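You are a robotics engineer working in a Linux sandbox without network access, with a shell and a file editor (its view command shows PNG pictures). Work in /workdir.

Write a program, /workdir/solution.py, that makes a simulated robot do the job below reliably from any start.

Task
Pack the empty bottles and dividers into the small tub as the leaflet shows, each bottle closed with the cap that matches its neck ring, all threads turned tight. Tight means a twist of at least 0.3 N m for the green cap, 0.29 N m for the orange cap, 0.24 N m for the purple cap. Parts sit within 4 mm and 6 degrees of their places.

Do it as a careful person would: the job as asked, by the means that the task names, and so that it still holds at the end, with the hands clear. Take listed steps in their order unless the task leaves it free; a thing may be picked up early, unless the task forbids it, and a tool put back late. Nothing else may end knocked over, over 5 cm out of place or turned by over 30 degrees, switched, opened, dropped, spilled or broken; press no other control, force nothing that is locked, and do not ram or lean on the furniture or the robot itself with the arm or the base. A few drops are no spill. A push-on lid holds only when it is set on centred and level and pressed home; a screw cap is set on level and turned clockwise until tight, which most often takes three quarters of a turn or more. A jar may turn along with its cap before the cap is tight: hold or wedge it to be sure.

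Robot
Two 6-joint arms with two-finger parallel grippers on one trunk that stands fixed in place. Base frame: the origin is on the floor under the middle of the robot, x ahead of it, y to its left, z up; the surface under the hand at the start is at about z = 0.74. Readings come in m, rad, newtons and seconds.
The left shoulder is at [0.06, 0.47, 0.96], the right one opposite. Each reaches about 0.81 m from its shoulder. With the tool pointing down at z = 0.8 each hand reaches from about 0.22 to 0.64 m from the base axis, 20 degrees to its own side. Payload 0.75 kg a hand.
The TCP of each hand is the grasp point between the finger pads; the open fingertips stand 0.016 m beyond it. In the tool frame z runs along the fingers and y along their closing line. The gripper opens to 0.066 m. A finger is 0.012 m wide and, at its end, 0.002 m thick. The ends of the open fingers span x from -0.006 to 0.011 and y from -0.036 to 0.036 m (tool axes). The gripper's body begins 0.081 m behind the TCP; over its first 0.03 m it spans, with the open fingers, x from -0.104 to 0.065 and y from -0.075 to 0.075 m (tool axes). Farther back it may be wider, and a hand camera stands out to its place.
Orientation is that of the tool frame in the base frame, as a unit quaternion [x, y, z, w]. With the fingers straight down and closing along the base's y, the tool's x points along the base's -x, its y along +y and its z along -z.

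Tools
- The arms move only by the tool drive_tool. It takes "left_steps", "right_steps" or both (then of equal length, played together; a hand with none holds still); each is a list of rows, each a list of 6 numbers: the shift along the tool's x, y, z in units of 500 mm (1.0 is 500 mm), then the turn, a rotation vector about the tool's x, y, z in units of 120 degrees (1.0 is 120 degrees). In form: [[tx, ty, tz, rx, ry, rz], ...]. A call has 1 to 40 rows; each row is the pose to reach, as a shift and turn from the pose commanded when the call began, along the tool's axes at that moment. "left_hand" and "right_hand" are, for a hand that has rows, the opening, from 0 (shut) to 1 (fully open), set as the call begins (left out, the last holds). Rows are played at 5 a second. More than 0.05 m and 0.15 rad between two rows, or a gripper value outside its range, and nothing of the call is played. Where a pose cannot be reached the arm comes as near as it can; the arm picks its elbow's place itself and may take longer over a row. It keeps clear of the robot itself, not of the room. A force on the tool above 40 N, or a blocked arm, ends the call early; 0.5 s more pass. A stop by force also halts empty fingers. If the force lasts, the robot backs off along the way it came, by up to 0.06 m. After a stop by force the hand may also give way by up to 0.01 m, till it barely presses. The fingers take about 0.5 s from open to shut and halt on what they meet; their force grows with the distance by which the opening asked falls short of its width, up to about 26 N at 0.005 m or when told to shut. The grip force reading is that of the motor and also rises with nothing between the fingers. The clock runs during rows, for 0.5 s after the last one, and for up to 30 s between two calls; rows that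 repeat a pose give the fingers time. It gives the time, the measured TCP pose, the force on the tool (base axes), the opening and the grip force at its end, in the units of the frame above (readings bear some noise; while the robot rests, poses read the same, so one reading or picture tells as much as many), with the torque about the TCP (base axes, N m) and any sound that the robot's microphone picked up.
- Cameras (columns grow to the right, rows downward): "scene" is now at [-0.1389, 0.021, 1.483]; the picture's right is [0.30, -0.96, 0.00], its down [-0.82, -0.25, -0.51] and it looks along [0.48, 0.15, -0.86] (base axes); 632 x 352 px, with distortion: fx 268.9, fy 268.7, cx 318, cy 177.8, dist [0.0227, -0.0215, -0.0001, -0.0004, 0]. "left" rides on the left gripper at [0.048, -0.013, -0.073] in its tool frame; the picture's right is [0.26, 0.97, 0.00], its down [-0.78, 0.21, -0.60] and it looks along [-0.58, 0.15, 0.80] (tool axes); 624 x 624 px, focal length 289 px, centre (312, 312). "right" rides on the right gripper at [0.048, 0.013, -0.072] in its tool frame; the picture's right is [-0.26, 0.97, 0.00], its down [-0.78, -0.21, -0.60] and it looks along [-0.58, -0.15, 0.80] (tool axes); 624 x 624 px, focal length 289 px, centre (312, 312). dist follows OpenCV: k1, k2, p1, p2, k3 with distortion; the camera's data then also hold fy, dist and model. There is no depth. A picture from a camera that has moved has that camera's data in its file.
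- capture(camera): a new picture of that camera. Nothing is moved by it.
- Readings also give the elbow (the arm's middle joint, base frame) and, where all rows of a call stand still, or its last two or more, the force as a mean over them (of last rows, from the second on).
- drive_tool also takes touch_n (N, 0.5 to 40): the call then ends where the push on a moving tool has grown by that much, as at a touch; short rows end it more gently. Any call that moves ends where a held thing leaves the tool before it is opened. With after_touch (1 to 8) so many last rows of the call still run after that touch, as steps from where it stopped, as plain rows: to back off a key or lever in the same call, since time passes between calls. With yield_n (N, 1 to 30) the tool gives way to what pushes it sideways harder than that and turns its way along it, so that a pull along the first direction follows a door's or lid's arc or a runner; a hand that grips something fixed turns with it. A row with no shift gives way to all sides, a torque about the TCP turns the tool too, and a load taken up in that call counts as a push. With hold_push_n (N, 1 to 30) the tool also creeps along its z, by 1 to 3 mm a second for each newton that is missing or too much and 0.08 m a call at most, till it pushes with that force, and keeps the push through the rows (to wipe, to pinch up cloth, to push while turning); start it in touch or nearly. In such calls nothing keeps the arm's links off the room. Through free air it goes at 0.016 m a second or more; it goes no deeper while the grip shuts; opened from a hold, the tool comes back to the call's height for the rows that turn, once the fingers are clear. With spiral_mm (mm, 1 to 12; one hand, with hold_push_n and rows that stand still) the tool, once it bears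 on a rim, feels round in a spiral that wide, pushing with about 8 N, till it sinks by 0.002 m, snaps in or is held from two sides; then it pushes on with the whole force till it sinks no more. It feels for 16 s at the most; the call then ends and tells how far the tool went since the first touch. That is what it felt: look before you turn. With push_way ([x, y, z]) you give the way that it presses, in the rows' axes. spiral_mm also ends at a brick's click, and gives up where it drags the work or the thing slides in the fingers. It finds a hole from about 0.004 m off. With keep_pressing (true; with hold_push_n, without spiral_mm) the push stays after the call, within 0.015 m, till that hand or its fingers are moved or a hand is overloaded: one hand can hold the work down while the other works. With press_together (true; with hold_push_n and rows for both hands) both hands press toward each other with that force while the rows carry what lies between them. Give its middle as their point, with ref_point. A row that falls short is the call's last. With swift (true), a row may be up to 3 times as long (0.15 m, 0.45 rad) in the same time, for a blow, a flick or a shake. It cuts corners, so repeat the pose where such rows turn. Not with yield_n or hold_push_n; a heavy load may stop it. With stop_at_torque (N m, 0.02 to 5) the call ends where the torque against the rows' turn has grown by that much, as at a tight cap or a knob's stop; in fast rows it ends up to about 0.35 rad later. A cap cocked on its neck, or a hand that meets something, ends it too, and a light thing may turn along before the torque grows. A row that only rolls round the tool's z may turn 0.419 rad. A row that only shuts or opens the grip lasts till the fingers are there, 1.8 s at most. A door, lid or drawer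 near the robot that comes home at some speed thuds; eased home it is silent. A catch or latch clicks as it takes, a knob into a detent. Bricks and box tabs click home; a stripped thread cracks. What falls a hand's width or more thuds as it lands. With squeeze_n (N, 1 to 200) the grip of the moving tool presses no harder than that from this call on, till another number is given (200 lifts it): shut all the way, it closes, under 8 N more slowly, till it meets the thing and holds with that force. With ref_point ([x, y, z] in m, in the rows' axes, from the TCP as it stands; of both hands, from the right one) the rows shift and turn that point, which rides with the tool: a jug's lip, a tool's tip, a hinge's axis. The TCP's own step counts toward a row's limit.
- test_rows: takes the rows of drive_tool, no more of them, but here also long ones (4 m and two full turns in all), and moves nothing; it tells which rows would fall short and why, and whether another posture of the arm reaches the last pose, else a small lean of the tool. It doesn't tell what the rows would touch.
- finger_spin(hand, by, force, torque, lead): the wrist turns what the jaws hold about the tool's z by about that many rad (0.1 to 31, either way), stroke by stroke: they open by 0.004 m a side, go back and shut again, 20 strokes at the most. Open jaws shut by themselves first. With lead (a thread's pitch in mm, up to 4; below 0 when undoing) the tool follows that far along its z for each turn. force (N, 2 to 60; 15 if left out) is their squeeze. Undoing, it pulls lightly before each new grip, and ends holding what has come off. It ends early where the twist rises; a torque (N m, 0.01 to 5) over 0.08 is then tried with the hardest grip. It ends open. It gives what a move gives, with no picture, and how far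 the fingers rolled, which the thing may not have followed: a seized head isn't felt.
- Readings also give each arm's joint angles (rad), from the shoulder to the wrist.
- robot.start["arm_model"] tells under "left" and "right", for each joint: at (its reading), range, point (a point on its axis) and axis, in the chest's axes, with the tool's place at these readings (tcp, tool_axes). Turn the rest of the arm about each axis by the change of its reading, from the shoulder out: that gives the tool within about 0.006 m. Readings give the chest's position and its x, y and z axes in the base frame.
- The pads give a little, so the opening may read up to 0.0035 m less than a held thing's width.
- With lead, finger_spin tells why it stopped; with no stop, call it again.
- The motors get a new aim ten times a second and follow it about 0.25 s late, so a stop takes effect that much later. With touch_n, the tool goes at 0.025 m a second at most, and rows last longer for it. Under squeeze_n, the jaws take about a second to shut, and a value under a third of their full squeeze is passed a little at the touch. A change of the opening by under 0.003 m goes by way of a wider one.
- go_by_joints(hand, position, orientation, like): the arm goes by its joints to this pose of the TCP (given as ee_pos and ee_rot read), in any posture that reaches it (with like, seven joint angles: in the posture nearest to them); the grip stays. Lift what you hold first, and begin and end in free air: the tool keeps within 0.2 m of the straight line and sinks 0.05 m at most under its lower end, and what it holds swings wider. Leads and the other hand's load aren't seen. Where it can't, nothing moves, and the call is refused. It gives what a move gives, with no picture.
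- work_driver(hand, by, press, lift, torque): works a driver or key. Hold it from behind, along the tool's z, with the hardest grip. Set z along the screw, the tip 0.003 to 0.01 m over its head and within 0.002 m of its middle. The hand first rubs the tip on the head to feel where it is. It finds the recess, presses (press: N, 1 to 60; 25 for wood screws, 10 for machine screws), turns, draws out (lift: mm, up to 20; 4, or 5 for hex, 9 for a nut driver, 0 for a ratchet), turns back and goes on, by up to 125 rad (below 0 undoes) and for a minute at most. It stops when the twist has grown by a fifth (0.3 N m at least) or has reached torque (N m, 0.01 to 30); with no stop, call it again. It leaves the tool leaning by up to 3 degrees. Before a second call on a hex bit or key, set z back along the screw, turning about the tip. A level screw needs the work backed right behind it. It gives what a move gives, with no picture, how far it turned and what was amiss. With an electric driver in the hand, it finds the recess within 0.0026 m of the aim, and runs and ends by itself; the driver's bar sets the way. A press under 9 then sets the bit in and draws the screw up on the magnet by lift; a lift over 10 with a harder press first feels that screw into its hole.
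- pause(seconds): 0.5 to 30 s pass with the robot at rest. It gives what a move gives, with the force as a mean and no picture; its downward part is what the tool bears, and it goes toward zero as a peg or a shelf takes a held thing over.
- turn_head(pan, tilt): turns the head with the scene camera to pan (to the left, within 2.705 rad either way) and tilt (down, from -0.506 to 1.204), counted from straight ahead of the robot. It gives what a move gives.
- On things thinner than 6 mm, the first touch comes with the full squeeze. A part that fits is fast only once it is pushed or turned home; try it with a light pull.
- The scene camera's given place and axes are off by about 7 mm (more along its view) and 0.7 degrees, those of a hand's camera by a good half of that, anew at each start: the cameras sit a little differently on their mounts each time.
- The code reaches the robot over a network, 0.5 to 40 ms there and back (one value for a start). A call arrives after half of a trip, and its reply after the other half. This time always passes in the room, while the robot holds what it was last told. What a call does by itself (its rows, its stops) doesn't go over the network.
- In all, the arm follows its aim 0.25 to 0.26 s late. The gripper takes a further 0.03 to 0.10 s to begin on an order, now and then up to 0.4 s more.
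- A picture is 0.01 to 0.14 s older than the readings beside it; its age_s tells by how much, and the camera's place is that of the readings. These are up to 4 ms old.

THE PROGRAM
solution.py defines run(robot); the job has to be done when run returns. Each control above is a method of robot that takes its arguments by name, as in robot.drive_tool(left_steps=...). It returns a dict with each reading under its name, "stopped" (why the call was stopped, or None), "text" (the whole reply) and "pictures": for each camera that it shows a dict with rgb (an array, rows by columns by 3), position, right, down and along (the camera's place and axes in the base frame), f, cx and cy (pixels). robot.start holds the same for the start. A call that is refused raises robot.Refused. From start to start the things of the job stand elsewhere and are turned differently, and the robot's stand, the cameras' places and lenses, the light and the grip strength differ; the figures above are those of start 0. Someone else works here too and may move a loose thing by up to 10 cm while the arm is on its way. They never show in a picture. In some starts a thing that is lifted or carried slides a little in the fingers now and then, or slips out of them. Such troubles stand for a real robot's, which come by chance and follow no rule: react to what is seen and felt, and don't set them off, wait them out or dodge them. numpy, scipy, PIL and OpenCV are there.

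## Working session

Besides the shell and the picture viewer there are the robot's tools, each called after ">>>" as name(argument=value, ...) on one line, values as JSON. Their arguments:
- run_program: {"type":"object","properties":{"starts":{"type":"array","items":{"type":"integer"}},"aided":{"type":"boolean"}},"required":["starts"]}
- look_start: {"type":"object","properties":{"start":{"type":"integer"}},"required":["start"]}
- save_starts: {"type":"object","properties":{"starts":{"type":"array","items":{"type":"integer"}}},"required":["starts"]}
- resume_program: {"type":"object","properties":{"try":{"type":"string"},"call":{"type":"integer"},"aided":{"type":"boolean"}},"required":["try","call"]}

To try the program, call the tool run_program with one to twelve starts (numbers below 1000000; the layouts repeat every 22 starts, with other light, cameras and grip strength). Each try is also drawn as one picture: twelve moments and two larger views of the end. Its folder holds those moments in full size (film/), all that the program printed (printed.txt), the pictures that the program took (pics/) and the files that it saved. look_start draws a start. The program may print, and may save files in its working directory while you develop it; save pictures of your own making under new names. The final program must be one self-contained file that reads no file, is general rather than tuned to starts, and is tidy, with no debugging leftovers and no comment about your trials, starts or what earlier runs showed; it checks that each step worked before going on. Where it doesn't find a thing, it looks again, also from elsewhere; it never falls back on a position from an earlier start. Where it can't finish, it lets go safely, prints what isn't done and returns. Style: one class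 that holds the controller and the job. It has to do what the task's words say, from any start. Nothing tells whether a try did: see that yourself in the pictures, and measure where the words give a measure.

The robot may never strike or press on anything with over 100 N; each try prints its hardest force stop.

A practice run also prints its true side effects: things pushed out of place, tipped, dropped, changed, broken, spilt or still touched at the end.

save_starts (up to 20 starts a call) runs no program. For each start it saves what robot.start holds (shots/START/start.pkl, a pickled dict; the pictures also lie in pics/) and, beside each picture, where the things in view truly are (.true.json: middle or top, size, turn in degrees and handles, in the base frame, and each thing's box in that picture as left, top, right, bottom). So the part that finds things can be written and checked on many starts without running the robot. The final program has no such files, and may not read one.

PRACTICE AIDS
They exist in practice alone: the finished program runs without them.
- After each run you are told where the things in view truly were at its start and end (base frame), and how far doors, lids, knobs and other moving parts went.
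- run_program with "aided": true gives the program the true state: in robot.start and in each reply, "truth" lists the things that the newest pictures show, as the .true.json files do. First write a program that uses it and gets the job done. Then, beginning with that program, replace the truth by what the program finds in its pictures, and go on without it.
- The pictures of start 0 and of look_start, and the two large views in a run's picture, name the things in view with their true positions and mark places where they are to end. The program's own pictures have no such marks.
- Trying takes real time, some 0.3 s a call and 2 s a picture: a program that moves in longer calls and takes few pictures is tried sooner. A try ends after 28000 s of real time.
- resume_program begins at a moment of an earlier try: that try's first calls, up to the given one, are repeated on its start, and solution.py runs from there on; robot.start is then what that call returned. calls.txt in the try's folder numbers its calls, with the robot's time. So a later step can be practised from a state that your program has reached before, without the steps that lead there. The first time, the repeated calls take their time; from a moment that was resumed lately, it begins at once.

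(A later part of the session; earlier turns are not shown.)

```bash
cd /workdir && cat src/t_caps.py src/u_finish.py src/z_dev.py; cat t/full.py
```

```text
    # ---- Caps ----

    def plan_cap(self, cap, bottle):
        """The capping hand comes straight down, its wrist wound back for a long clockwise stroke."""
        hand, grasps = self.capper, cap_grasps([0])
        targets = shift(*mouth(bottle)) @ turn(2, rad(np.arange(0, 360, 15)))
        wound = -SIDE[hand] * inverse(hand, targets @ grasps.poses[0, 0])[0][0, :, 5]
        return self.plan_carry([hand], cap, grasps, targets, 4 * abs(wound + 2.5), [0.035 * Z])

    def pick_up_cap(self, bottle):
        """Takes a cap for the bottle; one that lies out of reach is passed on by way of the table."""
        for cap in self.all('cap', sort=bottle.sort, place='lost'):
            self.find_again(cap)
        cap = min(self.all('cap', sort=bottle.sort, place='table'),
                  key=lambda cap: norm(cap.pose[:3, 3] - SHOULDER[self.capper]))
        plan = self.plan_cap(cap, bottle)
        for hand in (self.owner(cap), self.capper):
            if plan is None or plan.pick.cost > 9:
                self.put_aside(cap, self.station_room(), self.capper, hand)
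                plan = self.plan_cap(cap, bottle)
        return plan if plan and self.take(plan) and self.bring_over(plan) else None

    def plan_hold(self, bottle):
        """The holding arm comes from its own side, just over the dividers."""
        inward = heading(-self.row_of(self.holder) * self.tub.pose[:3, 1])
        yaw, pitch = grid(rad(np.arange(-12, 13, 3)), rad([70, 74, 78, 82]))
        poses = shift(*mouth(bottle)[:2], TABLE + WAIST) @ tool(inward + yaw, pitch, np.pi) @ shift(z=-0.007)
        paths = shift(z=np.array([0.02, 0, 0])) @ poses[:, None] @ shift(z=np.array([-0.062, -0.04, 0]))
        return self.choose(self.holder, paths, (yaw / 0.07) ** 2 + ((pitch - rad(78)) / 0.1) ** 2, 0.062,
                           self.solids(*self.all('bottle', place='tub')), margin=0.0, comfort=0.01)

    def hold_bottle(self, bottle):
        """The holding arm grips the bottle's body and keeps it down on the tub's floor; tells whether it has it."""
        hand, before, hold = self.holder, mouth(bottle), self.plan_hold(bottle)
        if hold is None:
            return False
        self.travel(hand, hold.joints[0], 0.062)
        if not self.look_at(bottle, hand):
            return False
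        _, near, there = shift(*mouth(bottle) - before) @ hold.path
        self.glide(hand, near)
        if not self.in_place(hand):
            return False
        self.glide(hand, there, step=0.012)
        got = self.grip(hand, 0)
        self.tell(bottle, 'hold', got, self.miss(hand) * 1000, hold.cost, hold.room, self.pose(hand)[2, 3])  #dev
        if not 0.047 < got < 0.059:
            return False
        self.dip(hand, 0.003)
        bottle.pose = self.tub.pose @ bottle.seat  # from the side, its distance does not show well
        return True

    def free_bottle(self):
        hand = self.holder
        if hand and abs(self.pose(hand)[2, 3] - TABLE - WAIST) < 0.015 and not self.arm[hand].held:
            self.grip(hand, 0.062)
            self.glide(hand, shift(z=0.01) @ self.pose(hand) @ shift(z=-0.062), step=0.012)

    def aim_cap(self, plan, bottle, aside):
        """Brings the held cap just over the neck; returns the tool's pose for setting it on, None if one of them is gone.

        It steers by the camera of the capping hand alone, which sees both the cap and the neck's ring.
        """
        hand, arm, goal = self.capper, self.arm[self.capper], None
        for _ in range(6):
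            pictures = [self.snap(hand)]
            if not self.spot(bottle, pictures):
                goal = None
                self.glide(hand, plan.put.path[0])
                continue
            if not self.check_hold(hand, pictures, bottle):
                return None
            goal = shift(*mouth(bottle) - plan.target[:3, 3]) @ plan.target @ invert(arm.hold) @ shift(*aside)
            miss = self.miss(hand, goal)
            self.tell(arm.held, 'cap hover', miss * 1000, untwist(arm.hold @ plan.grasp)[:3] * 1000)  #dev
            if norm(miss[:2]) < 0.0006 and miss[2] > -0.016:
                break
            self.glide(hand, shift(z=0.012) @ goal)
            self.settle(hand, 0.0005)
        return goal

    def set_cap(self, plan, bottle):
        """Sets the held cap level on the neck; tells whether it has sunk onto the start of the thread."""
        hand, arm = self.capper, self.arm[self.capper]
        if distance(self.pose(hand), plan.put.path[0]) > 0.012:
            self.bring_over(plan)
        for aside in FEEL:
            goal = self.aim_cap(plan, bottle, aside)
            if goal is None:
                break
            self.dip(hand, -self.miss(hand, goal)[2] - 0.002)
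            self.note('lower', 0.002, self.miss(hand, goal) * 1000)  #dev
            if self.miss(hand, goal)[2] > -0.005:
                self.glide(hand, shift(z=-0.003) @ goal, rest=(1,))
            self.tell(arm.held, 'cap down', self.miss(hand, goal) * 1000, self.yaws())  #dev
            if self.miss(hand, goal)[2] > -0.0035:
                return distance(arm.hold, invert(plan.grasp)) < 0.003 or self.regrip(bottle)
            self.glide(hand, shift(z=0.012) @ goal)
        self.glide(hand, shift(z=0.025) @ self.pose(hand))
        return False

    def wrist(self):
        """How far the capping hand is turned clockwise."""
        return -SIDE[self.capper] * self.joints(self.capper)[5]

    def roll(self, angle, sink=0.0, step=0.3, **options):
        """Turns the capping hand about its own axis (clockwise, seen from above) and follows a thread down."""
        hand, count = self.capper, int(abs(angle) / step) + 1
        part = np.arange(1, count + 1) / count
        done = self.play(hand, self.arm[hand].command @ turn(2, angle * part) @ shift(z=sink * part), **options)
        self.arm[hand].aim = self.joints(hand)
        return done

    def regrip(self, bottle, wound=-2.5):
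        """Takes a new, square grip of the cap on the bottle, with the wrist wound like this; tells whether it has it."""
        hand, arm = self.capper, self.arm[self.capper]
        centre = (self.pose(hand) @ arm.hold)[:3, 3]
        self.grip(hand, 0.04)
        self.glide(hand, shift(*centre[:2], mouth(bottle)[2] + 0.009) @ tool(heading(-self.pose(hand)[:3, 0])))
        self.roll(wound - self.wrist(), step=0.4)
        got = self.grip(hand, 0)
        self.note('regrip', got, self.pose(hand)[:3, 3])  #dev
        self.set_held(hand, arm.held, invert(cap_grasps([0]).poses[0, 0]))
        return self.holds(hand) and abs(got - arm.held_width) < 0.002

    def tighten(self, wanted):
        """Turns on in small steps; returns the greatest twist, less the wrist's own friction."""
        hand, most = self.capper, 0.0
        for _ in range(20):
            self.roll(rad(1.5))
            first = self.state[hand + '_ft_torque'][2]
            self.play(hand, [self.arm[hand].command] * 2)
            most = max(most, (first + self.state[hand + '_ft_torque'][2]) / 2 - 0.05)
            self.note('tighten', first, self.state[hand + '_ft_torque'][2], self.state[self.holder + '_ft_torque'][2], self.width(self.holder), self.yaws())  #dev
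            if most > wanted or self.wrist() > 2.9:
                break
        return most

    def screw(self, cap, bottle):
        """Turns the cap stroke by stroke until it is tight; one that jams early or never takes is taken off again."""
        turned = 0.0
        for stroke in range(5):
            if stroke and not self.regrip(bottle):
                break
            start = self.wrist()
            free = self.roll(2.7 - start, 0.002, 0.1 if stroke else 0.25, stop_at_torque=0.14)
            turned += self.wrist() - start
            self.tell(cap, 'stroke', np.degrees(turned), free, self.pose(self.capper)[:3, 3], self.yaws())  #dev
            if turned > rad(850) or not free and turned < rad(200):
                break
            if not free:
                cap.twist = max(cap.twist, self.tighten(TIGHT[cap.sort] + 0.1))
            if cap.twist > TIGHT[cap.sort] + 0.04:
                break
        if cap.twist < TIGHT[cap.sort] / 2:
            self.unscrew(bottle, min(turned, rad(450)))
            return False
        self.let_go(self.capper, 0.042, 'tub')
        cap.seat = shift(*bottle.seat[:3, 3] + (BOTTLE_HALF - 0.004) * Z)
        cap.place, cap.pose = 'tub', self.tub.pose @ cap.seat
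        self.tell(cap, 'closed', cap.twist)  #dev
        return True

    def unscrew(self, bottle, angle):
        """Turns the held cap back by that much and lifts it off."""
        for stroke in range(3):
            if stroke and self.holds(self.capper):
                self.regrip(bottle, 2.5)
            part = min(angle + 0.2, self.wrist() + 2.7)
            self.roll(-part, -0.0004 * part, 0.2)
            angle -= part
            if angle < 0:
                break
        self.glide(self.capper, shift(z=0.04) @ self.pose(self.capper), step=0.008)

    def close_bottle(self, colour):
        """Screws a cap onto the bottle in the holding arm's row, while that arm keeps the bottle from turning."""
        for attempt in range(6):
            self.bring_tub(slack=6 - 2 * attempt)
            bottle = self.in_cell(colour, self.row_of(self.holder))
            plan = self.plan_hold(bottle) and self.pick_up_cap(bottle)
            if plan is None:
                continue
            closed = self.hold_bottle(bottle) and self.set_cap(plan, bottle) and self.screw(plan.thing, bottle)
            self.free_bottle()
            if closed:
                return
            self.lay_back(plan)
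        raise RuntimeError('a bottle could not be closed with its %s cap' % colour)

    def close_bottles(self):
        """The holding arm reaches only the nearer row, so the tub is turned round for the other one."""
        for turns in (0, 1):
            self.bring_tub(turns)
            for colour in COLUMNS:
                self.close_bottle(colour)
                self.checkpoint('cap%d%s' % (turns, colour))  #dev
    # ---- The last check ----

    def inspect(self):
        """Looks at the packed tub from several sides; returns each cap that shows, with the way to the middle of its cell."""
        point, pictures, caps = self.tub.pose[:3, 3] + 0.11 * Z, [], self.all('cap', place='tub')
        for hand, turns in ((self.holder, [-0.7, 0.7]), (self.capper, [-1.3, 0, 1.3])):
            self.park(OTHER[hand])
            for toward in heading(point - SHOULDER[hand]) + np.array(turns):
                view = self.choose_view(hand, point, 0.25, rad(35), toward)
                if view is not None:
                    self.travel(hand, view, FULL_OPENING)
                    pictures.append(self.snap(hand))
        if not self.spot(self.tub, pictures):
            self.find_again(self.tub)
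        shown = self.fit([self.tub] + caps, pictures, lambda thing: SETTLED if thing is self.tub else [0.003, 0.003, 0.001, 0, 0, 0])
        ways = []
        for cap, share in zip(caps, shown[1:]):
            self.tell(cap, 'inspect', share, (invert(self.tub.pose) @ cap.pose - cap.seat)[:3, 3] * 1000)  #dev
            if share > 0.55:
                ways.append((cap, (self.tub.pose @ cap.seat - cap.pose)[:3, 3] * [1, 1, 0]))
        return ways

    def shift_bottle(self, cap, way):
        """Lifts a bottle a little by its cap and sets it down this much farther."""
        hand, grasps = self.capper, cap_grasps([0])
        solids = [solid for other in self.all('cap', place='tub') if other is not cap for solid in solids_of(other)]
        grasp = self.choose(hand, above(cap.pose @ grasps.poses[0], 0.05, 0), 0, 0.042, solids)
        if grasp is None:
            return
        self.travel(hand, grasp.joints[0], 0.042)
        if not self.look_at(cap, hand):
            return
        goal = cap.pose @ grasps.poses[0, grasp.index]
        self.glide(hand, goal, step=0.012)
        self.settle(hand, 0.0008)
        if grasps.width[0] < self.grip(hand, 0) < grasps.width[1]:
            end = shift(*way) @ self.pose(hand)
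            self.glide(hand, shift(z=0.004) @ end, step=0.003)
            self.settle(hand, 0.0006, (0, 0, 0.15))
            self.glide(hand, end, step=0.003)
            self.tell(cap, 'shifted', self.miss(hand) * 1000)  #dev
            cap.pose = shift(*way) @ cap.pose
        low = self.pose(hand)
        self.grip(hand, 0.046)
        self.glide(hand, shift(z=0.05) @ low)
        if not self.spot(cap, [self.snap(hand)]):  # the bottle may have come along on a finger
            self.glide(hand, low, step=0.012)
            self.grip(hand, 0.056)
            self.glide(hand, shift(z=0.05) @ low, step=0.012)

    def centre_bottles(self):
        """The bottles have play in their cells: those off the middle are set right. Tells whether all are seen there."""
        for limit in (0.002, 0.0024, 0.0026, 0.003, 0.004):
            ways = self.inspect()
            astray = [(cap, way) for cap, way in ways if norm(way) > limit]
            if not astray and len(ways) == 6:
                return True
            for cap, way in astray:
                self.shift_bottle(cap, way)
        return False

    # ---- The job ----

    def do_job(self):
        self.survey(self.survey_pictures())
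        for thing in self.things:
            if thing.place == 'lost':
                self.find_again(thing)
        self.choose_sides()
        self.checkpoint('survey')  #dev
        self.pack_dividers()
        self.checkpoint('dividers')  #dev
        self.pack_bottles()
        self.checkpoint('bottles')  #dev
        self.close_bottles()
        if not self.centre_bottles():
            print('Not done: a bottle is not seen within 4 mm of the middle of its cell.')

    def give_up(self):
        """Lays down what the hands hold."""
        for hand, arm in self.arm.items():
            if self.holds(hand):
                thing = arm.held
                x, y = grid(np.arange(self.edge + 0.1, self.back - 0.1, 0.02), SIDE[hand] * np.arange(0.1, 0.5, 0.02))
                spot = np.c_[x, y, 0 * x + TABLE + 0.02][gap(np.c_[x, y, 0 * x + TABLE + 0.02], self.solids()[1:]).argmax()]
                pose = shift(*spot) @ tool(0)
                balls = carry(pose, arm.load[:, :3])[:, 2] - arm.load[:, 3]
                pose = shift(z=TABLE - min(balls.min(), spot[2] - 0.016)) @ pose
                self.travel(hand, inverse(hand, shift(z=0.12) @ pose)[0][0])
                self.glide(hand, pose, step=0.012)
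                self.let_go(hand, FULL_OPENING)

    def report(self):
        """Prints what isn't done."""
        for thing in self.things:
            if thing.kind in ('divider', 'bottle', 'cap') and thing.place != 'tub':
                print('Not done: one %s %s is not in its place.' % (thing.sort, thing.kind))
            elif thing.kind == 'cap' and thing.twist < TIGHT[thing.sort]:
                print('Not done: one %s cap is not tight.' % thing.sort)

    def run(self):
        try:
            self.do_job()
        except (RuntimeError, self.robot.Refused) as trouble:
            print('Stopped early: %s.' % trouble)
            self.note(traceback.format_exc())  #dev
            for step in (self.free_bottle, self.give_up):
                with contextlib.suppress(RuntimeError, self.robot.Refused):
                    step()
        for hand in SIDE:
            with contextlib.suppress(RuntimeError, self.robot.Refused):
                self.park(hand)
        self.report()
import pickle, time, os, traceback
np.set_printoptions(precision=4,suppress=True,linewidth=220)
COL={'lime':'green','peach':'orange','cherry':'purple'}
def from_truth(t):
    w=t['name'].split(); c=t['centre']; yaw=rad(t['yaw']); kind=w[-1]
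    if kind=='tub': return kind,'small',flat(c[0],c[1],yaw,c[2]-0.045)
    if kind=='bottle': return kind,COL[w[1]],flat(c[0],c[1],yaw-np.pi/2,c[2]+(0.001 if t['tilt']>80 else 0))@turn(1,rad(t['tilt']-90))
    return kind,w[0],flat(c[0],c[1],yaw,c[2]+(0.0005 if kind=='cap' else 0))
def short(x):
    if isinstance(x,(float,np.floating)): return f'{x:.4g}'
    if isinstance(x,(list,tuple,np.ndarray)): return '['+' '.join(f'{v:.1f}' if isinstance(x,np.ndarray) and abs(x).max()>3.2 else short(v) for v in x)+']'
    return str(x)
class Dev(Packer):
    calls=0; kept=0; true=None; record=True
    def __init__(self,robot):
        if not robot.start.get('pictures') or 'left' not in robot.start['pictures']:
            robot.start['pictures']=pickle.load(open('/workdir/shots/0/start.pkl','rb'))['pictures']
        super().__init__(robot)
    def note(self,*a):
        with open('out.txt','a') as f: print(f"[{self.calls} t={self.state.get('clock')}]",*map(short,a),file=f)
    def keep(self,picture):
        self.kept+=1; picture.id=self.kept
        if self.record: cv2.imwrite(f'k{self.kept:03d}.jpg',picture.rgb[...,::-1],[1,95]); cv2.imwrite(f'k{self.kept:03d}.png',picture.free*255)
    def fit(self,things,pictures,spreads):
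        before=[t.pose for t in self.things]; index=[i for t in things for i,u in enumerate(self.things) if u is t]
        r=super().fit(things,pictures,spreads)
        if self.record and self.capper:
            P=[{k:v for k,v in vars(p).items() if k not in('rgb','free')} for p in pictures]
            with open('fits.pkl','ab') as f: pickle.dump(dict(call=self.calls,things=self.things,before=before,index=index,pictures=P,spreads=[spreads(t) for t in things],arm=self.arm,shown=r,truth=self.true,tool={h:self.pose(h) for h in SIDE}),f)
        return r
    def trace(self,hand,tag=''):
        s=self.state; extra=[l for l in s['text'].split('\n') if not l.startswith(('left_','right_','chest','head','clock')) and 'joints allow' not in l and not l.startswith(('stops so far','stopped in'))]
        if s['stopped'] or extra: self.note('!!',hand,s['stopped'],*extra,[f.name for f in traceback.extract_stack()[-6:-1]])
        with open('trace.txt','a') as f: print(self.calls,s['clock'],hand[0],tag,self.pose(hand)[:3,3],(self.miss(hand)*1000).round(1),'q',self.joints(hand).round(2),'F',s[hand+'_force'],'T',s[hand+'_ft_torque'],'w',self.width(hand),file=f)
    def truths(self,thing,p):
        T=[t for t in self.true or [] if from_truth(t)[:2]==(thing.kind,thing.sort)]
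        return min(T,key=lambda t:norm(from_truth(t)[2][:3,3]-p[:3,3]),default=None)
    def tell(self,thing,tag='',*a):
        h=next((h for h in SIDE if self.arm[h].held is thing),None); p=self.pose(h)@self.arm[h].hold if h and tag!='held' else thing.pose
        t=self.truths(thing,p); more=[]
        if t:
            T=from_truth(t)[2]; more=['| err',(p-T)[:3,3]*1000,'tilt',t['tilt']]; tt=self.truths(self.tub,self.tub.pose)
            if thing is self.tub: more+=['yaw',np.degrees(wrap(place_of(p)[2]-place_of(T)[2],np.pi))]
            elif tt and norm((p-self.tub.pose)[:2,3])<0.13:
                U=from_truth(tt)[2]; U=U@turn(2,np.pi*(U[:3,0]@self.tub.pose[:3,0]<0))
                more+=['in tub',(invert(self.tub.pose)@p)[:3,3]*1000,'true',(invert(U)@T)[:3,3]*1000]
        self.note(tag,thing.kind,thing.sort,f'k{self.kept}',*a,*more)
    def yaws(self):
        c=self.pose(self.capper)[:3,3]; T=[min([t for t in self.true or [] if t['name'].endswith(k)],key=lambda t:norm(np.array(t['centre'][:2])-c[:2]),default=None) for k in('cap','bottle')]
        return 'cap/bottle yaw %s %s wrist %.0f'%(*[t and t['yaw'] for t in T],np.degrees(self.wrist()))
    def truth_world(self,truth):
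        self.things=[make(k,s,'rack' if k=='divider' else 'table',p) for k,s,p in map(from_truth,truth)]
        self.tub=self.all('tub')[0]; D=self.all('divider')
        self.rack=make('rack','wooden','table',flat(*np.mean([d.pose[:2,3] for d in D],0),heading(D[0].pose[:3,0]),TABLE)); self.things.append(self.rack)
    def checkpoint(self,name):
        d={k:v for k,v in self.__dict__.items() if k not in('robot','state','last_sights')}
        pickle.dump(d,open(f'cp_{name}.pkl','wb')); self.note('checkpoint',name,'call',self.calls,'cpu',time.process_time(),'wall',time.strftime('%H:%M:%S'))
    def restore(self,path):
        self.__dict__.update(pickle.load(open(path,'rb')))
class Counting:
    def __init__(s,robot,owner): s.r=robot; s.o=owner; s.Refused=robot.Refused; s.start=robot.start
    def __getattr__(s,k):
        f=getattr(s.r,k)
        def g(**a):
            r=f(**a); s.o.calls+=1; s.o.true=r.get('truth') or s.o.true; return r
        return g
def dev_run(robot,cls,main):
    b=cls(robot); b.robot=Counting(robot,b)
    try: main(b)
    except Exception: b.note(traceback.format_exc())
    b.note('cpu',time.process_time())
def which_start():
    return int(os.getcwd().rstrip('/').split('start')[-1].split('_')[0])
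def run(robot): dev_run(robot,Dev,lambda b:b.run())
```

```bash
cd /workdir && cat src/b_things.py src/c_pictures.py src/d_search.py
```

```text
# ---- The things ----
TABLE = 0.74
RIM, FLOOR = 0.09, 0.004  # heights on the tub
TUB_HALF = np.array([0.103, 0.0705])
WALL = np.array([0.0975, 0.065])  # middle of the tub's walls
CELL = np.array([0.0652, 0.0326])
RIB = 0.0326
DIVIDER_LENGTH, DIVIDER_HEIGHT = {'long': 0.189, 'short': 0.124}, 0.096
RACK_PITCH, RACK_FLOOR = 0.0355, 0.008
BOTTLE_HALF, BOTTLE_RADIUS = 0.094, 0.027  # a bottle's x runs from its middle to its neck
CAP_RADIUS, CAP_HEIGHT = 0.0155, 0.015
LEAFLET_HALF = 0.21
COLUMNS = ('green', 'orange', 'purple')  # the leaflet's order, from one end of the tub to the other
TIGHT = {'green': 0.30, 'orange': 0.29, 'purple': 0.24}
HELD = {  # how far a thing may be off in the fingers, along and about its own axes
    'divider': np.array([0.003, 0.001, 0.003, 0.004, 0.035, 0.004]), 'bottle': np.array([0.003, 0.0015, 0.005, 0, 0.05, 0.015]),
    'cap': np.array([0.003, 0.001, 0.0012, 0, 0, 0])}
SLIPS = [(0, 0), (0, 0.006), (0.1, 0), (-0.1, 0), (0.22, 0), (-0.22, 0)]  # how it may have pivoted and slid there
SETTLED = np.array([0.003, 0.003, 0, 0, 0, 0.02])  # and the tub, since it was last seen
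PLAY = {'divider': 0.0005, 'bottle': 0.0035, 'cap': 0.0035}  # of what sits in the tub
PADDLE_HEIGHT, PADDLE_WIDTH, PADDLE_PLAY = 0.155, 0.034, 0.92  # of the fingers among the necks
FEEL = 0.001 * np.array([  # where, round the place that is seen, a part feels for its way in
    [0, 0], [0.9, 0], [-0.5, 0.8], [-0.5, -0.8], [0.9, 1.4], [0.9, -1.4], [-1.6, 0], [2, 0]])
WAIST = 0.117  # the height at which a bottle in the tub can be gripped from the side
UPRIGHT = turn(1, -np.pi / 2)


def make(kind, sort, place, pose=None):
    """A thing; place is a word for where it is, seat the pose in the tub's frame where it belongs."""
    return SimpleNamespace(kind=kind, sort=sort, place=place, pose=pose, seat=None, twist=0.0)


def resting(kind, place):
    """The pose of a thing that lies at this place (x, y, yaw) on the table."""
    return flat(*place, TABLE + {'bottle': BOTTLE_RADIUS, 'cap': CAP_HEIGHT / 2}.get(kind, 0))


def cell(colour, row):
    """Where the middle of a bottle belongs, in the tub's frame."""
    return shift((COLUMNS.index(colour) - 1) * CELL[0], row * CELL[1], FLOOR + BOTTLE_HALF)


def mouth(bottle):
    return (bottle.pose @ [BOTTLE_HALF, 0, 0, 1])[:3]


def freedom(thing, slide, spin):
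    """How far, along and about its own axes, a thing that rests on something may be off."""
    if thing.kind == 'bottle' and thing.pose[2, 0] > 0.7:
        return np.array([0, slide, slide, 0, 0, 0])
    return np.array([slide, slide, 0, 0, 0, spin * (thing.kind != 'cap')])


def solids_of(thing):
    pose = thing.pose
    if thing.kind == 'leaflet':
        return [block(pose @ turn(1, 0.2) @ shift(0.1, 0, 0.18), [0.1, LEAFLET_HALF, 0.2])]
    if thing.kind == 'tub':
        return [block(pose @ shift(*(side * (WALL + 0.002) * axis), RIM / 2), [*np.where(axis, 0.004, TUB_HALF), RIM / 2])
                for side in (1, -1) for axis in np.eye(2)]
    if thing.kind == 'divider':
        return [block(pose, [DIVIDER_LENGTH[thing.sort] / 2, 0.003, DIVIDER_HEIGHT / 2])]
    if thing.kind == 'rack':
        return [block(pose @ shift(z=0.012), [0.036, 0.052, 0.012])]
    if thing.kind == 'cap':
        return [block(pose, [0, 0, CAP_HEIGHT / 2], CAP_RADIUS)]
    return [rod(*carry(pose, np.outer(ends, X)), radius)
            for ends, radius in (((-0.094, 0.045), 0.028), ((0.045, 0.06), 0.023), ((0.06, 0.094), 0.015))]


def balls_of(thing):
    """Balls (x, y, z, radius, in its own frame) that outline a thing."""
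    if thing.kind == 'divider':
        half = DIVIDER_LENGTH[thing.sort] / 2
        return np.array([[x, 0, z, 0.003] for x in np.linspace(-half, half, 11) for z in (-0.045, 0, 0.045)])
    if thing.kind == 'rack':
        return np.array([[x, y, 0.012, 0.012] for x in np.linspace(-0.026, 0.026, 4) for y in np.linspace(-0.042, 0.042, 5)])
    if thing.kind == 'cap':
        return np.array([[0.009 * np.cos(a), 0.009 * np.sin(a), 0, 0.007] for a in np.arange(6) * np.pi / 3])
    return np.array([[x, 0, 0, 0.028] for x in np.linspace(-0.068, 0.035, 6)] + [[0.06, 0, 0, 0.018], [0.08, 0, 0, 0.015]])


def placed_balls(thing, pose):
    balls = balls_of(thing)
    return np.c_[carry(pose, balls[:, :3]), balls[:, 3]]


def tub_room(places, balls):
    """For places of the tub (x, y, yaw), the room to the nearest of the balls, seen from above."""
    room, cos, sin = np.full(places.shape[:-1], 1.0), np.cos(places[..., 2]), np.sin(places[..., 2])
    for x, y, _, radius in balls:
        dx, dy = x - places[..., 0], y - places[..., 1]
        a, b = abs(cos * dx + sin * dy) - TUB_HALF[0] - 0.004, abs(cos * dy - sin * dx) - TUB_HALF[1]
        room = np.minimum(room, np.hypot(np.maximum(a, 0), np.maximum(b, 0)) + np.minimum(np.maximum(a, b), 0) - radius)
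    return room


def place_of(pose):
    """x, y and yaw of a level pose."""
    return np.array([pose[0, 3], pose[1, 3], heading(pose[:3, 0])])


def above(poses, *heights):
    """Paths (n x steps) that pass each of the poses at these heights over it."""
    return shift(z=np.array(heights)) @ poses[:, None]


def distance(pose, other):
    """How far two poses are apart; a turn counts by what it does at 0.1 m."""
    return norm(untwist(invert(pose) @ other) * [1, 1, 1, 0.1, 0.1, 0.1])


# ---- Grasps ----
def squared(hold, grasp):
    """The pose in the tool's frame that the pads leave to a thing: it can only slide and pivot between them."""
    return twist(untwist(hold @ grasp) * [1, 0, 1, 0, 1, 0]) @ invert(grasp)


def grasps_of(poses, cost, opening, width, rise):
    """Tool poses in a thing's frame (sorts x variants; the variants of a sort hold it alike) and their cost;
    the opening to come with, the least and most width when it is held, and how far it is lifted."""
    return SimpleNamespace(poses=poses, cost=cost, opening=opening, width=width, rise=rise)


def body_grasps():
    along, pitch, roll = grid([-0.04, -0.005], rad([-45, -30, -15, 0, 15, 30, 45]), [0, np.pi])
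    poses, lean = shift(along) @ tool(0, pitch, roll) @ shift(z=-0.003), rad([0, -10, 10, -20, 20])
    cost = ((pitch / 0.5) ** 2 + 15 * abs(along) + 2 * (roll > 0))[:, None] + (lean / 0.2) ** 2
    return grasps_of(turn(0, lean) @ poses[:, None], cost, FULL_OPENING, (0.045, 0.06), 0.09)


def neck_grasps():
    pitch, lean = rad([[30], [20], [40]]), rad([0, -15, 15, -30, 30])
    cost = 20 * (pitch - rad(30)) ** 2 + (lean / 0.3) ** 2
    return grasps_of(turn(0, lean) @ shift(0.086) @ tool(np.pi, pitch), cost, 0.046, (0.017, 0.027), 0.13)


def cap_grasps(pitches):
    pitch, yaw = np.meshgrid(rad(pitches), rad(np.arange(0, 360, 15)), indexing='ij')
    poses = shift(z=0.004) @ tool(yaw, pitch) @ shift(-0.002 * np.sin(pitch), 0, -0.008)
    return grasps_of(poses, (rad(pitches) / 0.6) ** 2, 0.046, (0.026, 0.034), 0.09)


def divider_grasps(places, rise):
    """Pinches of the top edge at these places along it."""
    along, pitch, roll = grid(places, rad(np.arange(-50, 51, 10)), [0, np.pi])
    poses = shift(along, 0, DIVIDER_HEIGHT / 2 - 0.016) @ tool(0, pitch, roll) @ shift(z=-0.012)
    return grasps_of(poses[:, None], (pitch / 0.6) ** 2, 0.02, (0.001, 0.006), rise)


def wall_grasps():
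    """Pinches of the tub's wall at its rim."""
    poses, cost = [], []
    for quarter in range(4):
        depth = WALL[1 - quarter % 2]
        along, pitch, roll = grid([-0.04, 0.04] if quarter % 2 else [-0.066, 0, 0.066],
                                  rad([-50, -35, -20, 0, 20, 35, 50]), [0, np.pi])
        poses.append(turn(2, quarter * np.pi / 2) @ shift(along, depth, RIM - 0.009) @ tool(0, pitch, roll) @ shift(z=-0.007))
        cost.append((pitch / 0.5) ** 2 + 400 * (along ** 2 + depth ** 2))
    return grasps_of(np.vstack(poses), np.concatenate(cost), 0.024, (0.001, 0.012), 0)
# ---- Pictures ----
TINTS = {  # hue and its spread in degrees, and the saturation that counts in full
    'green': (76, 16, 0.3), 'orange': (17, 13, 0.35), 'purple': (276, 22, 0.22), 'blue': (227, 15, 0.35),
    'lime': (110, 65, 0.12), 'peach': (10, 42, 0.16), 'cherry': (325, 28, 0.1)}
LABELS = {'green': ('lime', -0.046, 0.027), 'orange': ('peach', -0.05, 0.026), 'purple': ('cherry', -0.018, 0.034)}
SURVEY = np.array([  # the left tool's place, yaw, pitch and roll for pictures of the whole table in many postures
    [0.49, 0.38, 0.98, -80, 60, 170], [0.31, 0.22, 1.08, -80, 50, 170], [0.45, 0.48, 1.02, -20, 50, 135],
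    [0.33, 0.06, 1.02, -10, 20, -90], [0.54, 0.26, 1.06, -80, 40, -135], [0.25, 0.24, 1.00, -90, -30, 0],
    [0.36, 0.30, 1.02, 0, 0, 0], [0.47, 0.26, 1.00, 80, 30, 170], [0.41, 0.20, 1.02, 80, 30, -170],
    [0.34, 0.02, 0.98, 30, 70, -135], [0.46, 0.38, 1.02, 90, -10, 135]])
FINGERTIP = np.array([[8.6, 32.5, 16], [-1.4, 32.5, 16], [-11, 34.7, -15], [15.3, 45, -15]]) / 1000  # corners, when open
SURE = {'tub': 0.4, 'divider': 0.6, 'cap': 0.7, 'bottle': 0.52}  # the share of its edges by which a thing is known
STEP = 0.0005
ACROSS = STEP * np.arange(-36, 37)  # where a picture is sampled across an edge


def camera_pose(picture):
    pose = shift(*picture['position'])
    pose[:3, :3] = Rotation.from_matrix(np.array([picture[key] for key in ('right', 'down', 'along')]).T).as_matrix()
    return pose


def unit(vectors):
    return vectors / np.maximum(norm(vectors, axis=-1, keepdims=True), 1e-9)


def project(picture, points):
    local = (points - picture.pose[:3, 3]) @ picture.pose[:3, :3]
    return local[..., :2] / np.maximum(local[..., 2:], 1e-3) * picture.focal + picture.centre


def sample(image, pixels):
    """The image at pixels (rows x columns x 2), zero outside of it."""
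    return cv2.remap(image, np.clip(pixels, -9, 9999).astype(np.float32), None, cv2.INTER_LINEAR)


def free_of_fingers(picture, lens, opening):
    """A mask of the picture, zero where the hand's own fingers are."""
    view, free = SimpleNamespace(pose=lens, focal=picture.focal, centre=picture.centre), np.zeros(picture.rgb.shape[:2], np.uint8)
    free[2:-2, 2:-2] = 1
    finger = np.vstack([hand_balls(opening)[:45, :3], [0.028, opening / 2 + 0.045, -0.04]])
    for side in (1, -1):
        pixels = project(view, finger[finger[:, 2] > -0.06] * [1, side, 1])
        cv2.fillConvexPoly(free, cv2.convexHull(np.clip(pixels, -9999, 9999).astype(np.int32)), 0)
    return cv2.erode(free, np.ones((9, 9)))


def colours_at(picture, points):
    return sample(picture.rgb, project(picture, points)).astype(np.float32) * picture.gain


def chroma(colours):
    """Hue and saturation as one complex number."""
    red, green, blue = np.moveaxis(colours, -1, 0)
    return (red - (green + blue) / 2 + 0.866j * (green - blue)) / ((red + green + blue) / 3 + 10)


def tint(chromas, name):
    """How much of the named colour there is, from 0 to 1."""
    hue, spread, full = TINTS[name]
    strength = abs(chromas) + 1e-6
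    off = (1 - (chromas * complex(np.exp(-1j * rad(hue)))).real / strength) / float(1 - np.cos(rad(spread)))
    return np.minimum(strength / full, 1) * np.exp(-np.minimum(off * off, 20))


def hidden(eye, points, solids):
    """Which of the points lie behind one of the solids, taken as boxes."""
    behind = np.zeros(len(points), bool)
    for to_local, half, radius in solids:
        start, size = carry(to_local, eye[None]), half + [0.9 * radius, 0.9 * radius, 0]
        ends = (np.array([-size, size])[:, None] - start) / (carry(to_local, points) - start + 1e-9)
        behind |= np.maximum(ends.min(0).max(1), 0) < np.minimum(ends.max(0).min(1), 0.985)
    return behind


def cap_place(picture, ray):
    """Where a cap lies that is seen along this ray (in the camera's frame)."""
    way = picture.pose[:3, :3] @ ray
    return picture.pose[:3, 3] + way * (picture.pose[2, 3] - TABLE - CAP_HEIGHT / 2) / max(-way[2], 0.01)


def cap_blobs(picture):
    """Colour and ray of all that looks like a cap on the table."""
    colours = cv2.blur(picture.rgb, (3, 3)).astype(np.float32) * picture.gain
    chromas, blobs = chroma(colours), []
    for colour in COLUMNS:
        mask = cv2.morphologyEx((tint(chromas, colour) > 0.55).astype(np.uint8), cv2.MORPH_OPEN, np.ones((3, 3)))
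        count, labels, stats, centres = cv2.connectedComponentsWithStats(mask)
        for k in np.flatnonzero(stats[1:, 4] > 120) + 1:
            ray = unit(np.r_[(centres[k] - picture.centre) / picture.focal, 1])
            way, distance = picture.pose[:3, :3] @ ray, norm(cap_place(picture, ray) - picture.pose[:3, 3])
            area = CAP_RADIUS * (-np.pi * CAP_RADIUS * way[2] + 2 * CAP_HEIGHT * norm(way[:2]))
            if distance > 0.6 or not 0.7 < stats[k, 4] * ray[2] ** 3 * (distance / picture.focal) ** 2 / area < 1.35:
                continue
            blob = (labels == k).astype(np.uint8)
            around = (cv2.dilate(blob, np.ones((13, 13))) > cv2.dilate(blob, np.ones((7, 7))))
            if picture.free[around].all() and np.percentile(abs(chromas[around]), 80) < 0.16:
                blobs.append((colour, ray))
    return blobs


# ---- Outlines ----
def lathe(*profile):
    """Points on circles round the x axis, each given by its x and its radius."""
    angle = np.arange(24) * np.pi / 12
    return np.vstack([np.c_[0 * angle + x, radius * np.cos(angle), radius * np.sin(angle)] for x, radius in profile])


def corners(*half):
    return np.array(list(itertools.product((-1, 1), repeat=3))) * half


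def parts_of(thing):
    """What shows of a thing: points, colour, and the width of the band through them (0 for their convex hull)."""
    if thing.kind == 'tub':
        bend = [np.array([x, y]) * (0.094, 0.0615) + 0.006 * np.array([np.cos(angle), np.sin(angle)])
                for quarter, (x, y) in enumerate(((1, 1), (-1, 1), (-1, -1), (1, -1)))
                for angle in (quarter + np.array([0, 0.5, 1])) * np.pi / 2]
        return [(np.c_[bend, np.full(12, 0.088)], None, 0.006)]
    if thing.kind == 'fingers':
        return [(FINGERTIP * [1, side, 1], None, 0) for side in (1, -1)]
    if thing.kind == 'divider':
        return [(corners(DIVIDER_LENGTH[thing.sort] / 2, 0.002, DIVIDER_HEIGHT / 2), 'blue', 0)]
    if thing.kind == 'cap':
        return [(lathe((-0.0075, CAP_RADIUS), (0.0065, CAP_RADIUS), (0.0075, 0.0145))[:, ::-1], thing.sort, 0)]
    _, low, high = LABELS[thing.sort]
    body = lathe((-0.094, 0.022), (-0.088, 0.027), (0.032, 0.027), (0.045, 0.0245), (0.056, 0.02), (0.065, 0.014))
    neck = [(lathe((0.0805, 0.0135)), thing.sort, 0.003), (lathe((0.082, 0.0125), (0.094, 0.0125)), None, 0)]
    return neck if thing.place == 'tub' else neck + [(body, None, 0), (lathe((low, 0.0273), (high, 0.0273)), None, 0)]


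def outline(vertices, eye, band):
    """Points along a band or round a hull as seen from the eye, the way along it and the way out across it."""
    middle = vertices.mean(0)
    if not band:
        local = carry(rod(eye, middle, 0)[0], vertices)
        depth = local[:, 2:] + norm(middle - eye) / 2
        vertices = vertices[cv2.convexHull((local[:, :2] / np.maximum(depth, 0.005)).astype(np.float32), returnPoints=False)[:, 0]]
    sides = np.roll(vertices, -1, 0) - vertices
    ends = np.cumsum(norm(sides, axis=1))
    places = np.linspace(0, ends[-1], int(np.clip(ends[-1] / 0.006, 24, 90)), endpoint=False) + 0.001
    k = np.searchsorted(ends, places)
    along = unit(sides[k])
    points = vertices[k] + sides[k] - (ends[k] - places)[:, None] * along
    out = unit(np.cross(along, points - eye))
    return points, along, out * np.sign(((points - middle) * out).sum(1))[:, None]


def edge_strength(colours, colour, width):
    """For rows of colours across an edge or a band: how much each sample looks like it, from 0 to 1."""
    def at(values, offset, blur):
        values = ndimage.gaussian_filter1d(values, blur / STEP, axis=1, mode='nearest')
        return values[:, np.clip(np.arange(len(ACROSS)) + round(offset / STEP), 0, len(ACROSS) - 1)]

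    light = np.log(colours + 25)
    if width:
        amount = tint(chroma(colours), colour) if colour else 5 * light.mean(-1)
        middle, (inner, outer) = at(amount, 0, width / 4), (at(amount, side * 0.9 * width, width / 4) for side in (-1, 1))
        rise = np.maximum(middle - (inner + outer) / 2 - 0.25 * abs(inner - outer), 0)
        return rise / (rise + 0.4)
    step = norm(at(light, STEP, STEP) - at(light, -STEP, STEP), axis=-1)
    step /= step + 0.15
    if colour is None:
        return 0.6 * step
    amount = tint(chroma(colours), colour)
    return step * np.clip(1.5 * at(amount, -0.0015, STEP) - at(amount, 0.0015, STEP), 0, 1)


def trace_edges(part, thing, picture, solids):
    """Samples the picture across the edges that it should show of a thing itself or of a part that sits in it."""
    eye, found = (invert(part.pose) @ picture.pose)[:3, 3], []
    for vertices, colour, width in parts_of(part):
        if colour is None and part is not thing:
            continue
        points, along, out = outline(vertices, eye, width)
        world = carry(part.pose, points)
        seen = sample(picture.free, project(picture, world[None]))[0] > 0
        if colour and width:  # the far side of a ring is behind the neck
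            seen &= (unit(points * [0, 1, 1]) * unit((eye - points) * [0, 1, 1])).sum(1) > -0.35
        seen[seen] = ~hidden(picture.pose[:3, 3], world[seen], solids + picture.other_arm)
        if seen.any():
            rows = carry(part.pose, points[seen, None] + ACROSS[:, None] * out[seen, None])
            colours = sum(colours_at(picture, rows + offset * (along[seen] @ part.pose[:3, :3].T)[:, None])
                          for offset in (-0.001, 0, 0.001)) / 3
            strength = edge_strength(colours, colour, width) * sample(picture.free, project(picture, rows))
            found.append((points[seen], out[seen], strength, np.full(seen.sum(), colour is not None)))
    if not found:
        return None
    points, out, strength, tinted = map(np.concatenate, zip(*found))
    seat = invert(thing.pose) @ part.pose
    return SimpleNamespace(thing=thing, picture=picture, points=carry(seat, points), out=out @ seat[:3, :3].T,
                           strength=strength, tinted=tinted, play=0 if part is thing else PLAY[part.kind])


def best_shift(traces, spread, random):
    """The move of the thing, within about this spread, that lays its edges on the strongest ones in the pictures."""
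    slopes = np.vstack([np.c_[trace.out, np.cross(trace.points, trace.out)] for trace in traces]) * spread / STEP
    strength = np.vstack([ndimage.uniform_filter1d(trace.strength, 1 + 2 * round(trace.play / STEP))
                          * (1 + 300 * trace.play) for trace in traces])
    leaders, scatter, rows = np.zeros((1, 6)), 1.0, np.arange(len(slopes))
    for blur, count in ((4, 900), (3, 400), (2, 300), (1.5, 200)):
        table = np.pad(ndimage.gaussian_filter1d(strength, blur, axis=1, mode='constant'), ((0, 0), (1, 1)))
        moves = np.vstack([leaders, leaders[random.integers(len(leaders), size=count)] + random.normal(0, scatter, (count, 6))])
        moves *= np.asarray(spread) > 0
        columns = np.clip(moves @ slopes.T + len(ACROSS) / 2 + 1, 0, len(ACROSS) + 1).astype(int)
        score = table[rows, columns].mean(1) * np.exp(-0.012 * (moves ** 2).sum(1))
        leaders, scatter = moves[np.argsort(-score)[:10]], scatter * 0.4
    return twist(leaders[0] * spread)


def sight_of(trace, reach):
    """Takes the strongest edge near each of the traced points as seen."""
    strength = trace.strength
    k = np.clip((strength * np.exp(-0.5 * (ACROSS / (reach + trace.play)) ** 2)).argmax(1), 2, len(ACROSS) - 3)
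    rows = np.arange(len(k))
    k += np.array([strength[rows, k + j] for j in (-1, 0, 1)]).argmax(0) - 1
    before, peak, after = (strength[rows, k + j] for j in (-1, 0, 1))
    offset = ACROSS[k] + STEP * np.clip(0.5 * (after - before) / np.maximum(2 * peak - before - after, 1e-6), -0.5, 0.5)
    to_camera = invert(trace.picture.pose) @ trace.thing.pose
    rays, out = unit(carry(to_camera, trace.points + offset[:, None] * trace.out)), trace.out @ to_camera[:3, :3].T
    trace.planes = unit(out - (out * rays).sum(1, keepdims=True) * rays)
    trace.weights = np.where(peak > 0.15, peak, 0) / (1 + (trace.play / 0.0007) ** 2)
    trace.match = (peak > 0.2) & (abs(offset) < 0.0015 + trace.play)
    trace.offset = offset  #dev
    return trace


def quality(sights):
    """The share of a thing's edges that were found; the coloured ones count as much as all the others."""
    if not sights:
        return 0.0
    match, tinted, out = (np.concatenate([getattr(sight, key) for sight in sights]) for key in ('match', 'tinted', 'out'))
    if sights[0].thing.kind == 'tub':  # edges along it and across it must both show, and so must the necks in it
        weights = out.T[:2, None] ** 2 * np.array([tinted, ~tinted])
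        necks = np.concatenate([np.ones(6)] + [sight.match for sight in sights if sight.play == PLAY['bottle']])
        return float(min(*(weights @ match / (weights.sum(-1) + 3)).max(1), necks.mean()))
    counts = np.array([tinted.sum(), (~tinted).sum()])
    return float(np.average([match[tinted].sum(), match[~tinted].sum()] / (counts + 3), weights=np.minimum(counts, 12)))
# ---- Searching the table ----
PIXEL = 0.003  # of a view from above
VIEW_HEIGHT = {'cap': 0.008, 'bottle': 0.042, 'tub': 0.088}  # where the things show best


def top_view(pictures, height, centre=(0.53, 0.0), half=(0.37, 0.66)):
    """What the pictures together show of a level plane: colour, light, texture and bright lines."""
    x, y = (middle + np.arange(-size, size, PIXEL) for middle, size in zip(centre, half))
    points, total, weight = np.stack(np.meshgrid(x, y, height, indexing='ij'), -1)[:, :, 0], 0, 1e-6
    for picture in pictures:
        rays, pixels = points - picture.pose[:3, 3], project(picture, points)
        share = cv2.erode(sample(picture.free, pixels), np.ones((3, 3))) * rays[..., 2] ** 4 / (rays ** 2).sum(-1) ** 3
        colours = sample(picture.rgb, pixels) * picture.gain
        light = np.log(colours.mean(-1) + 25)
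        detail = light - cv2.GaussianBlur(light, (0, 0), 1.6)
        texture = np.minimum(8 * np.sqrt(cv2.GaussianBlur(detail ** 2, (0, 0), 1)), 1)
        lines = np.clip(12 * cv2.GaussianBlur(detail, (0, 0), 0.6), 0, 1)
        total, weight = total + share[..., None] * np.dstack([colours, light, texture, lines]), weight + share
    maps = (total / weight[..., None]).astype(np.float32)
    return SimpleNamespace(points=points, chroma=chroma(maps[..., :3]), light=maps[..., 3], texture=maps[..., 4],
                           lines=maps[..., 5], seen=weight > 0.05)


def pattern(kind, sort, view):
    """How a thing shows from above: its size, and maps with the areas where they are high and where low."""
    def inside(x, y, half_x, half_y, grow=0.0):
        return (abs(x) < half_x + grow) & (abs(y) < half_y + grow)

    def around(area, near, far):
        return lambda x, y: area(x, y, far) & ~area(x, y, near)

    def disc(x, y, grow=0.0):
        return np.hypot(x, y) < CAP_RADIUS + grow

    def bottle(x, y, grow=0.0):
        return inside(x, y, BOTTLE_HALF, np.interp(x, [0.035, 0.068], [BOTTLE_RADIUS, 0.014]), grow)

    def label(x, y):
        return bottle(x, y) & (x > LABELS[sort][1]) & (x < LABELS[sort][2])

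    def rim(x, y, grow=0.0):
        return inside(x, y, *TUB_HALF, grow)

    def dividers(x, y, grow=0.0):
        return sum(inside(x, y - k * RACK_PITCH, DIVIDER_LENGTH[sort] / 2, 0.003, grow)
                   for k, sort in ((1, 'long'), (0, 'short'), (-1, 'short'))) > 0

    def sheet(x, y, grow=0.0):
        return inside(x - 0.03, y, 0.03, LEAFLET_HALF, grow) & (x < 0.06)

    if kind == 'cap':
        return 0.03, [(tint(view.chroma, sort), disc, around(disc, 0.004, 0.012))]
    if kind == 'bottle':
        return 0.11, [(view.texture, bottle, around(bottle, 0.004, 0.012)),
                      (tint(view.chroma, LABELS[sort][0]), label, lambda x, y: bottle(x, y, 0.01) & ~label(x, y))]
    if kind == 'tub':
        return 0.14, [(view.lines, around(rim, -0.006, 0), lambda x, y: around(rim, -0.015, 0.009)(x, y) & ~around(rim, -0.009, 0.003)(x, y))]
    if kind == 'rack':
        return 0.13, [(2 * abs(view.chroma) * tint(view.chroma, 'blue'), dividers, around(dividers, 0.006, 0.015))]
    return 0.26, [(view.light, sheet, around(sheet, 0.002, 0.025)),
                  (view.texture, around(sheet, -0.005, 0.005), around(sheet, 0.012, 0.025))]


def search(kind, sort, view, yaws, allowed):
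    """The likeliest places (x, y, yaw) of a thing within the allowed part of the view, with their scores."""
    size, terms = pattern(kind, sort, view)
    offsets = PIXEL * np.arange(-round(size / PIXEL), round(size / PIXEL) + 1)
    x, y = np.meshgrid(offsets, offsets, indexing='ij')
    best, best_yaw = np.zeros(view.light.shape), np.zeros(view.light.shape)
    for yaw in yaws:
        local, score = (x * np.cos(yaw) + y * np.sin(yaw), y * np.cos(yaw) - x * np.sin(yaw)), allowed & view.seen
        for values, high, low in terms:
            high, low = high(*local), low(*local)
            kernel = (high / high.sum() - low / low.sum()).astype(np.float32)
            contrast = cv2.filter2D(values.astype(np.float32), -1, kernel, borderType=cv2.BORDER_REPLICATE)
            score = score * np.maximum(contrast, 0) ** (1 / len(terms))
        best, best_yaw = np.maximum(best, score), np.where(score > best, yaw, best_yaw)
    rows, columns = np.nonzero((best == ndimage.maximum_filter(best, 15)) & (best > 0.1))
    order = np.argsort(-best[rows, columns])[:3]
    return [(np.array([*view.points[i, j, :2], best_yaw[i, j]]), best[i, j]) for i, j in zip(rows[order], columns[order])]
```

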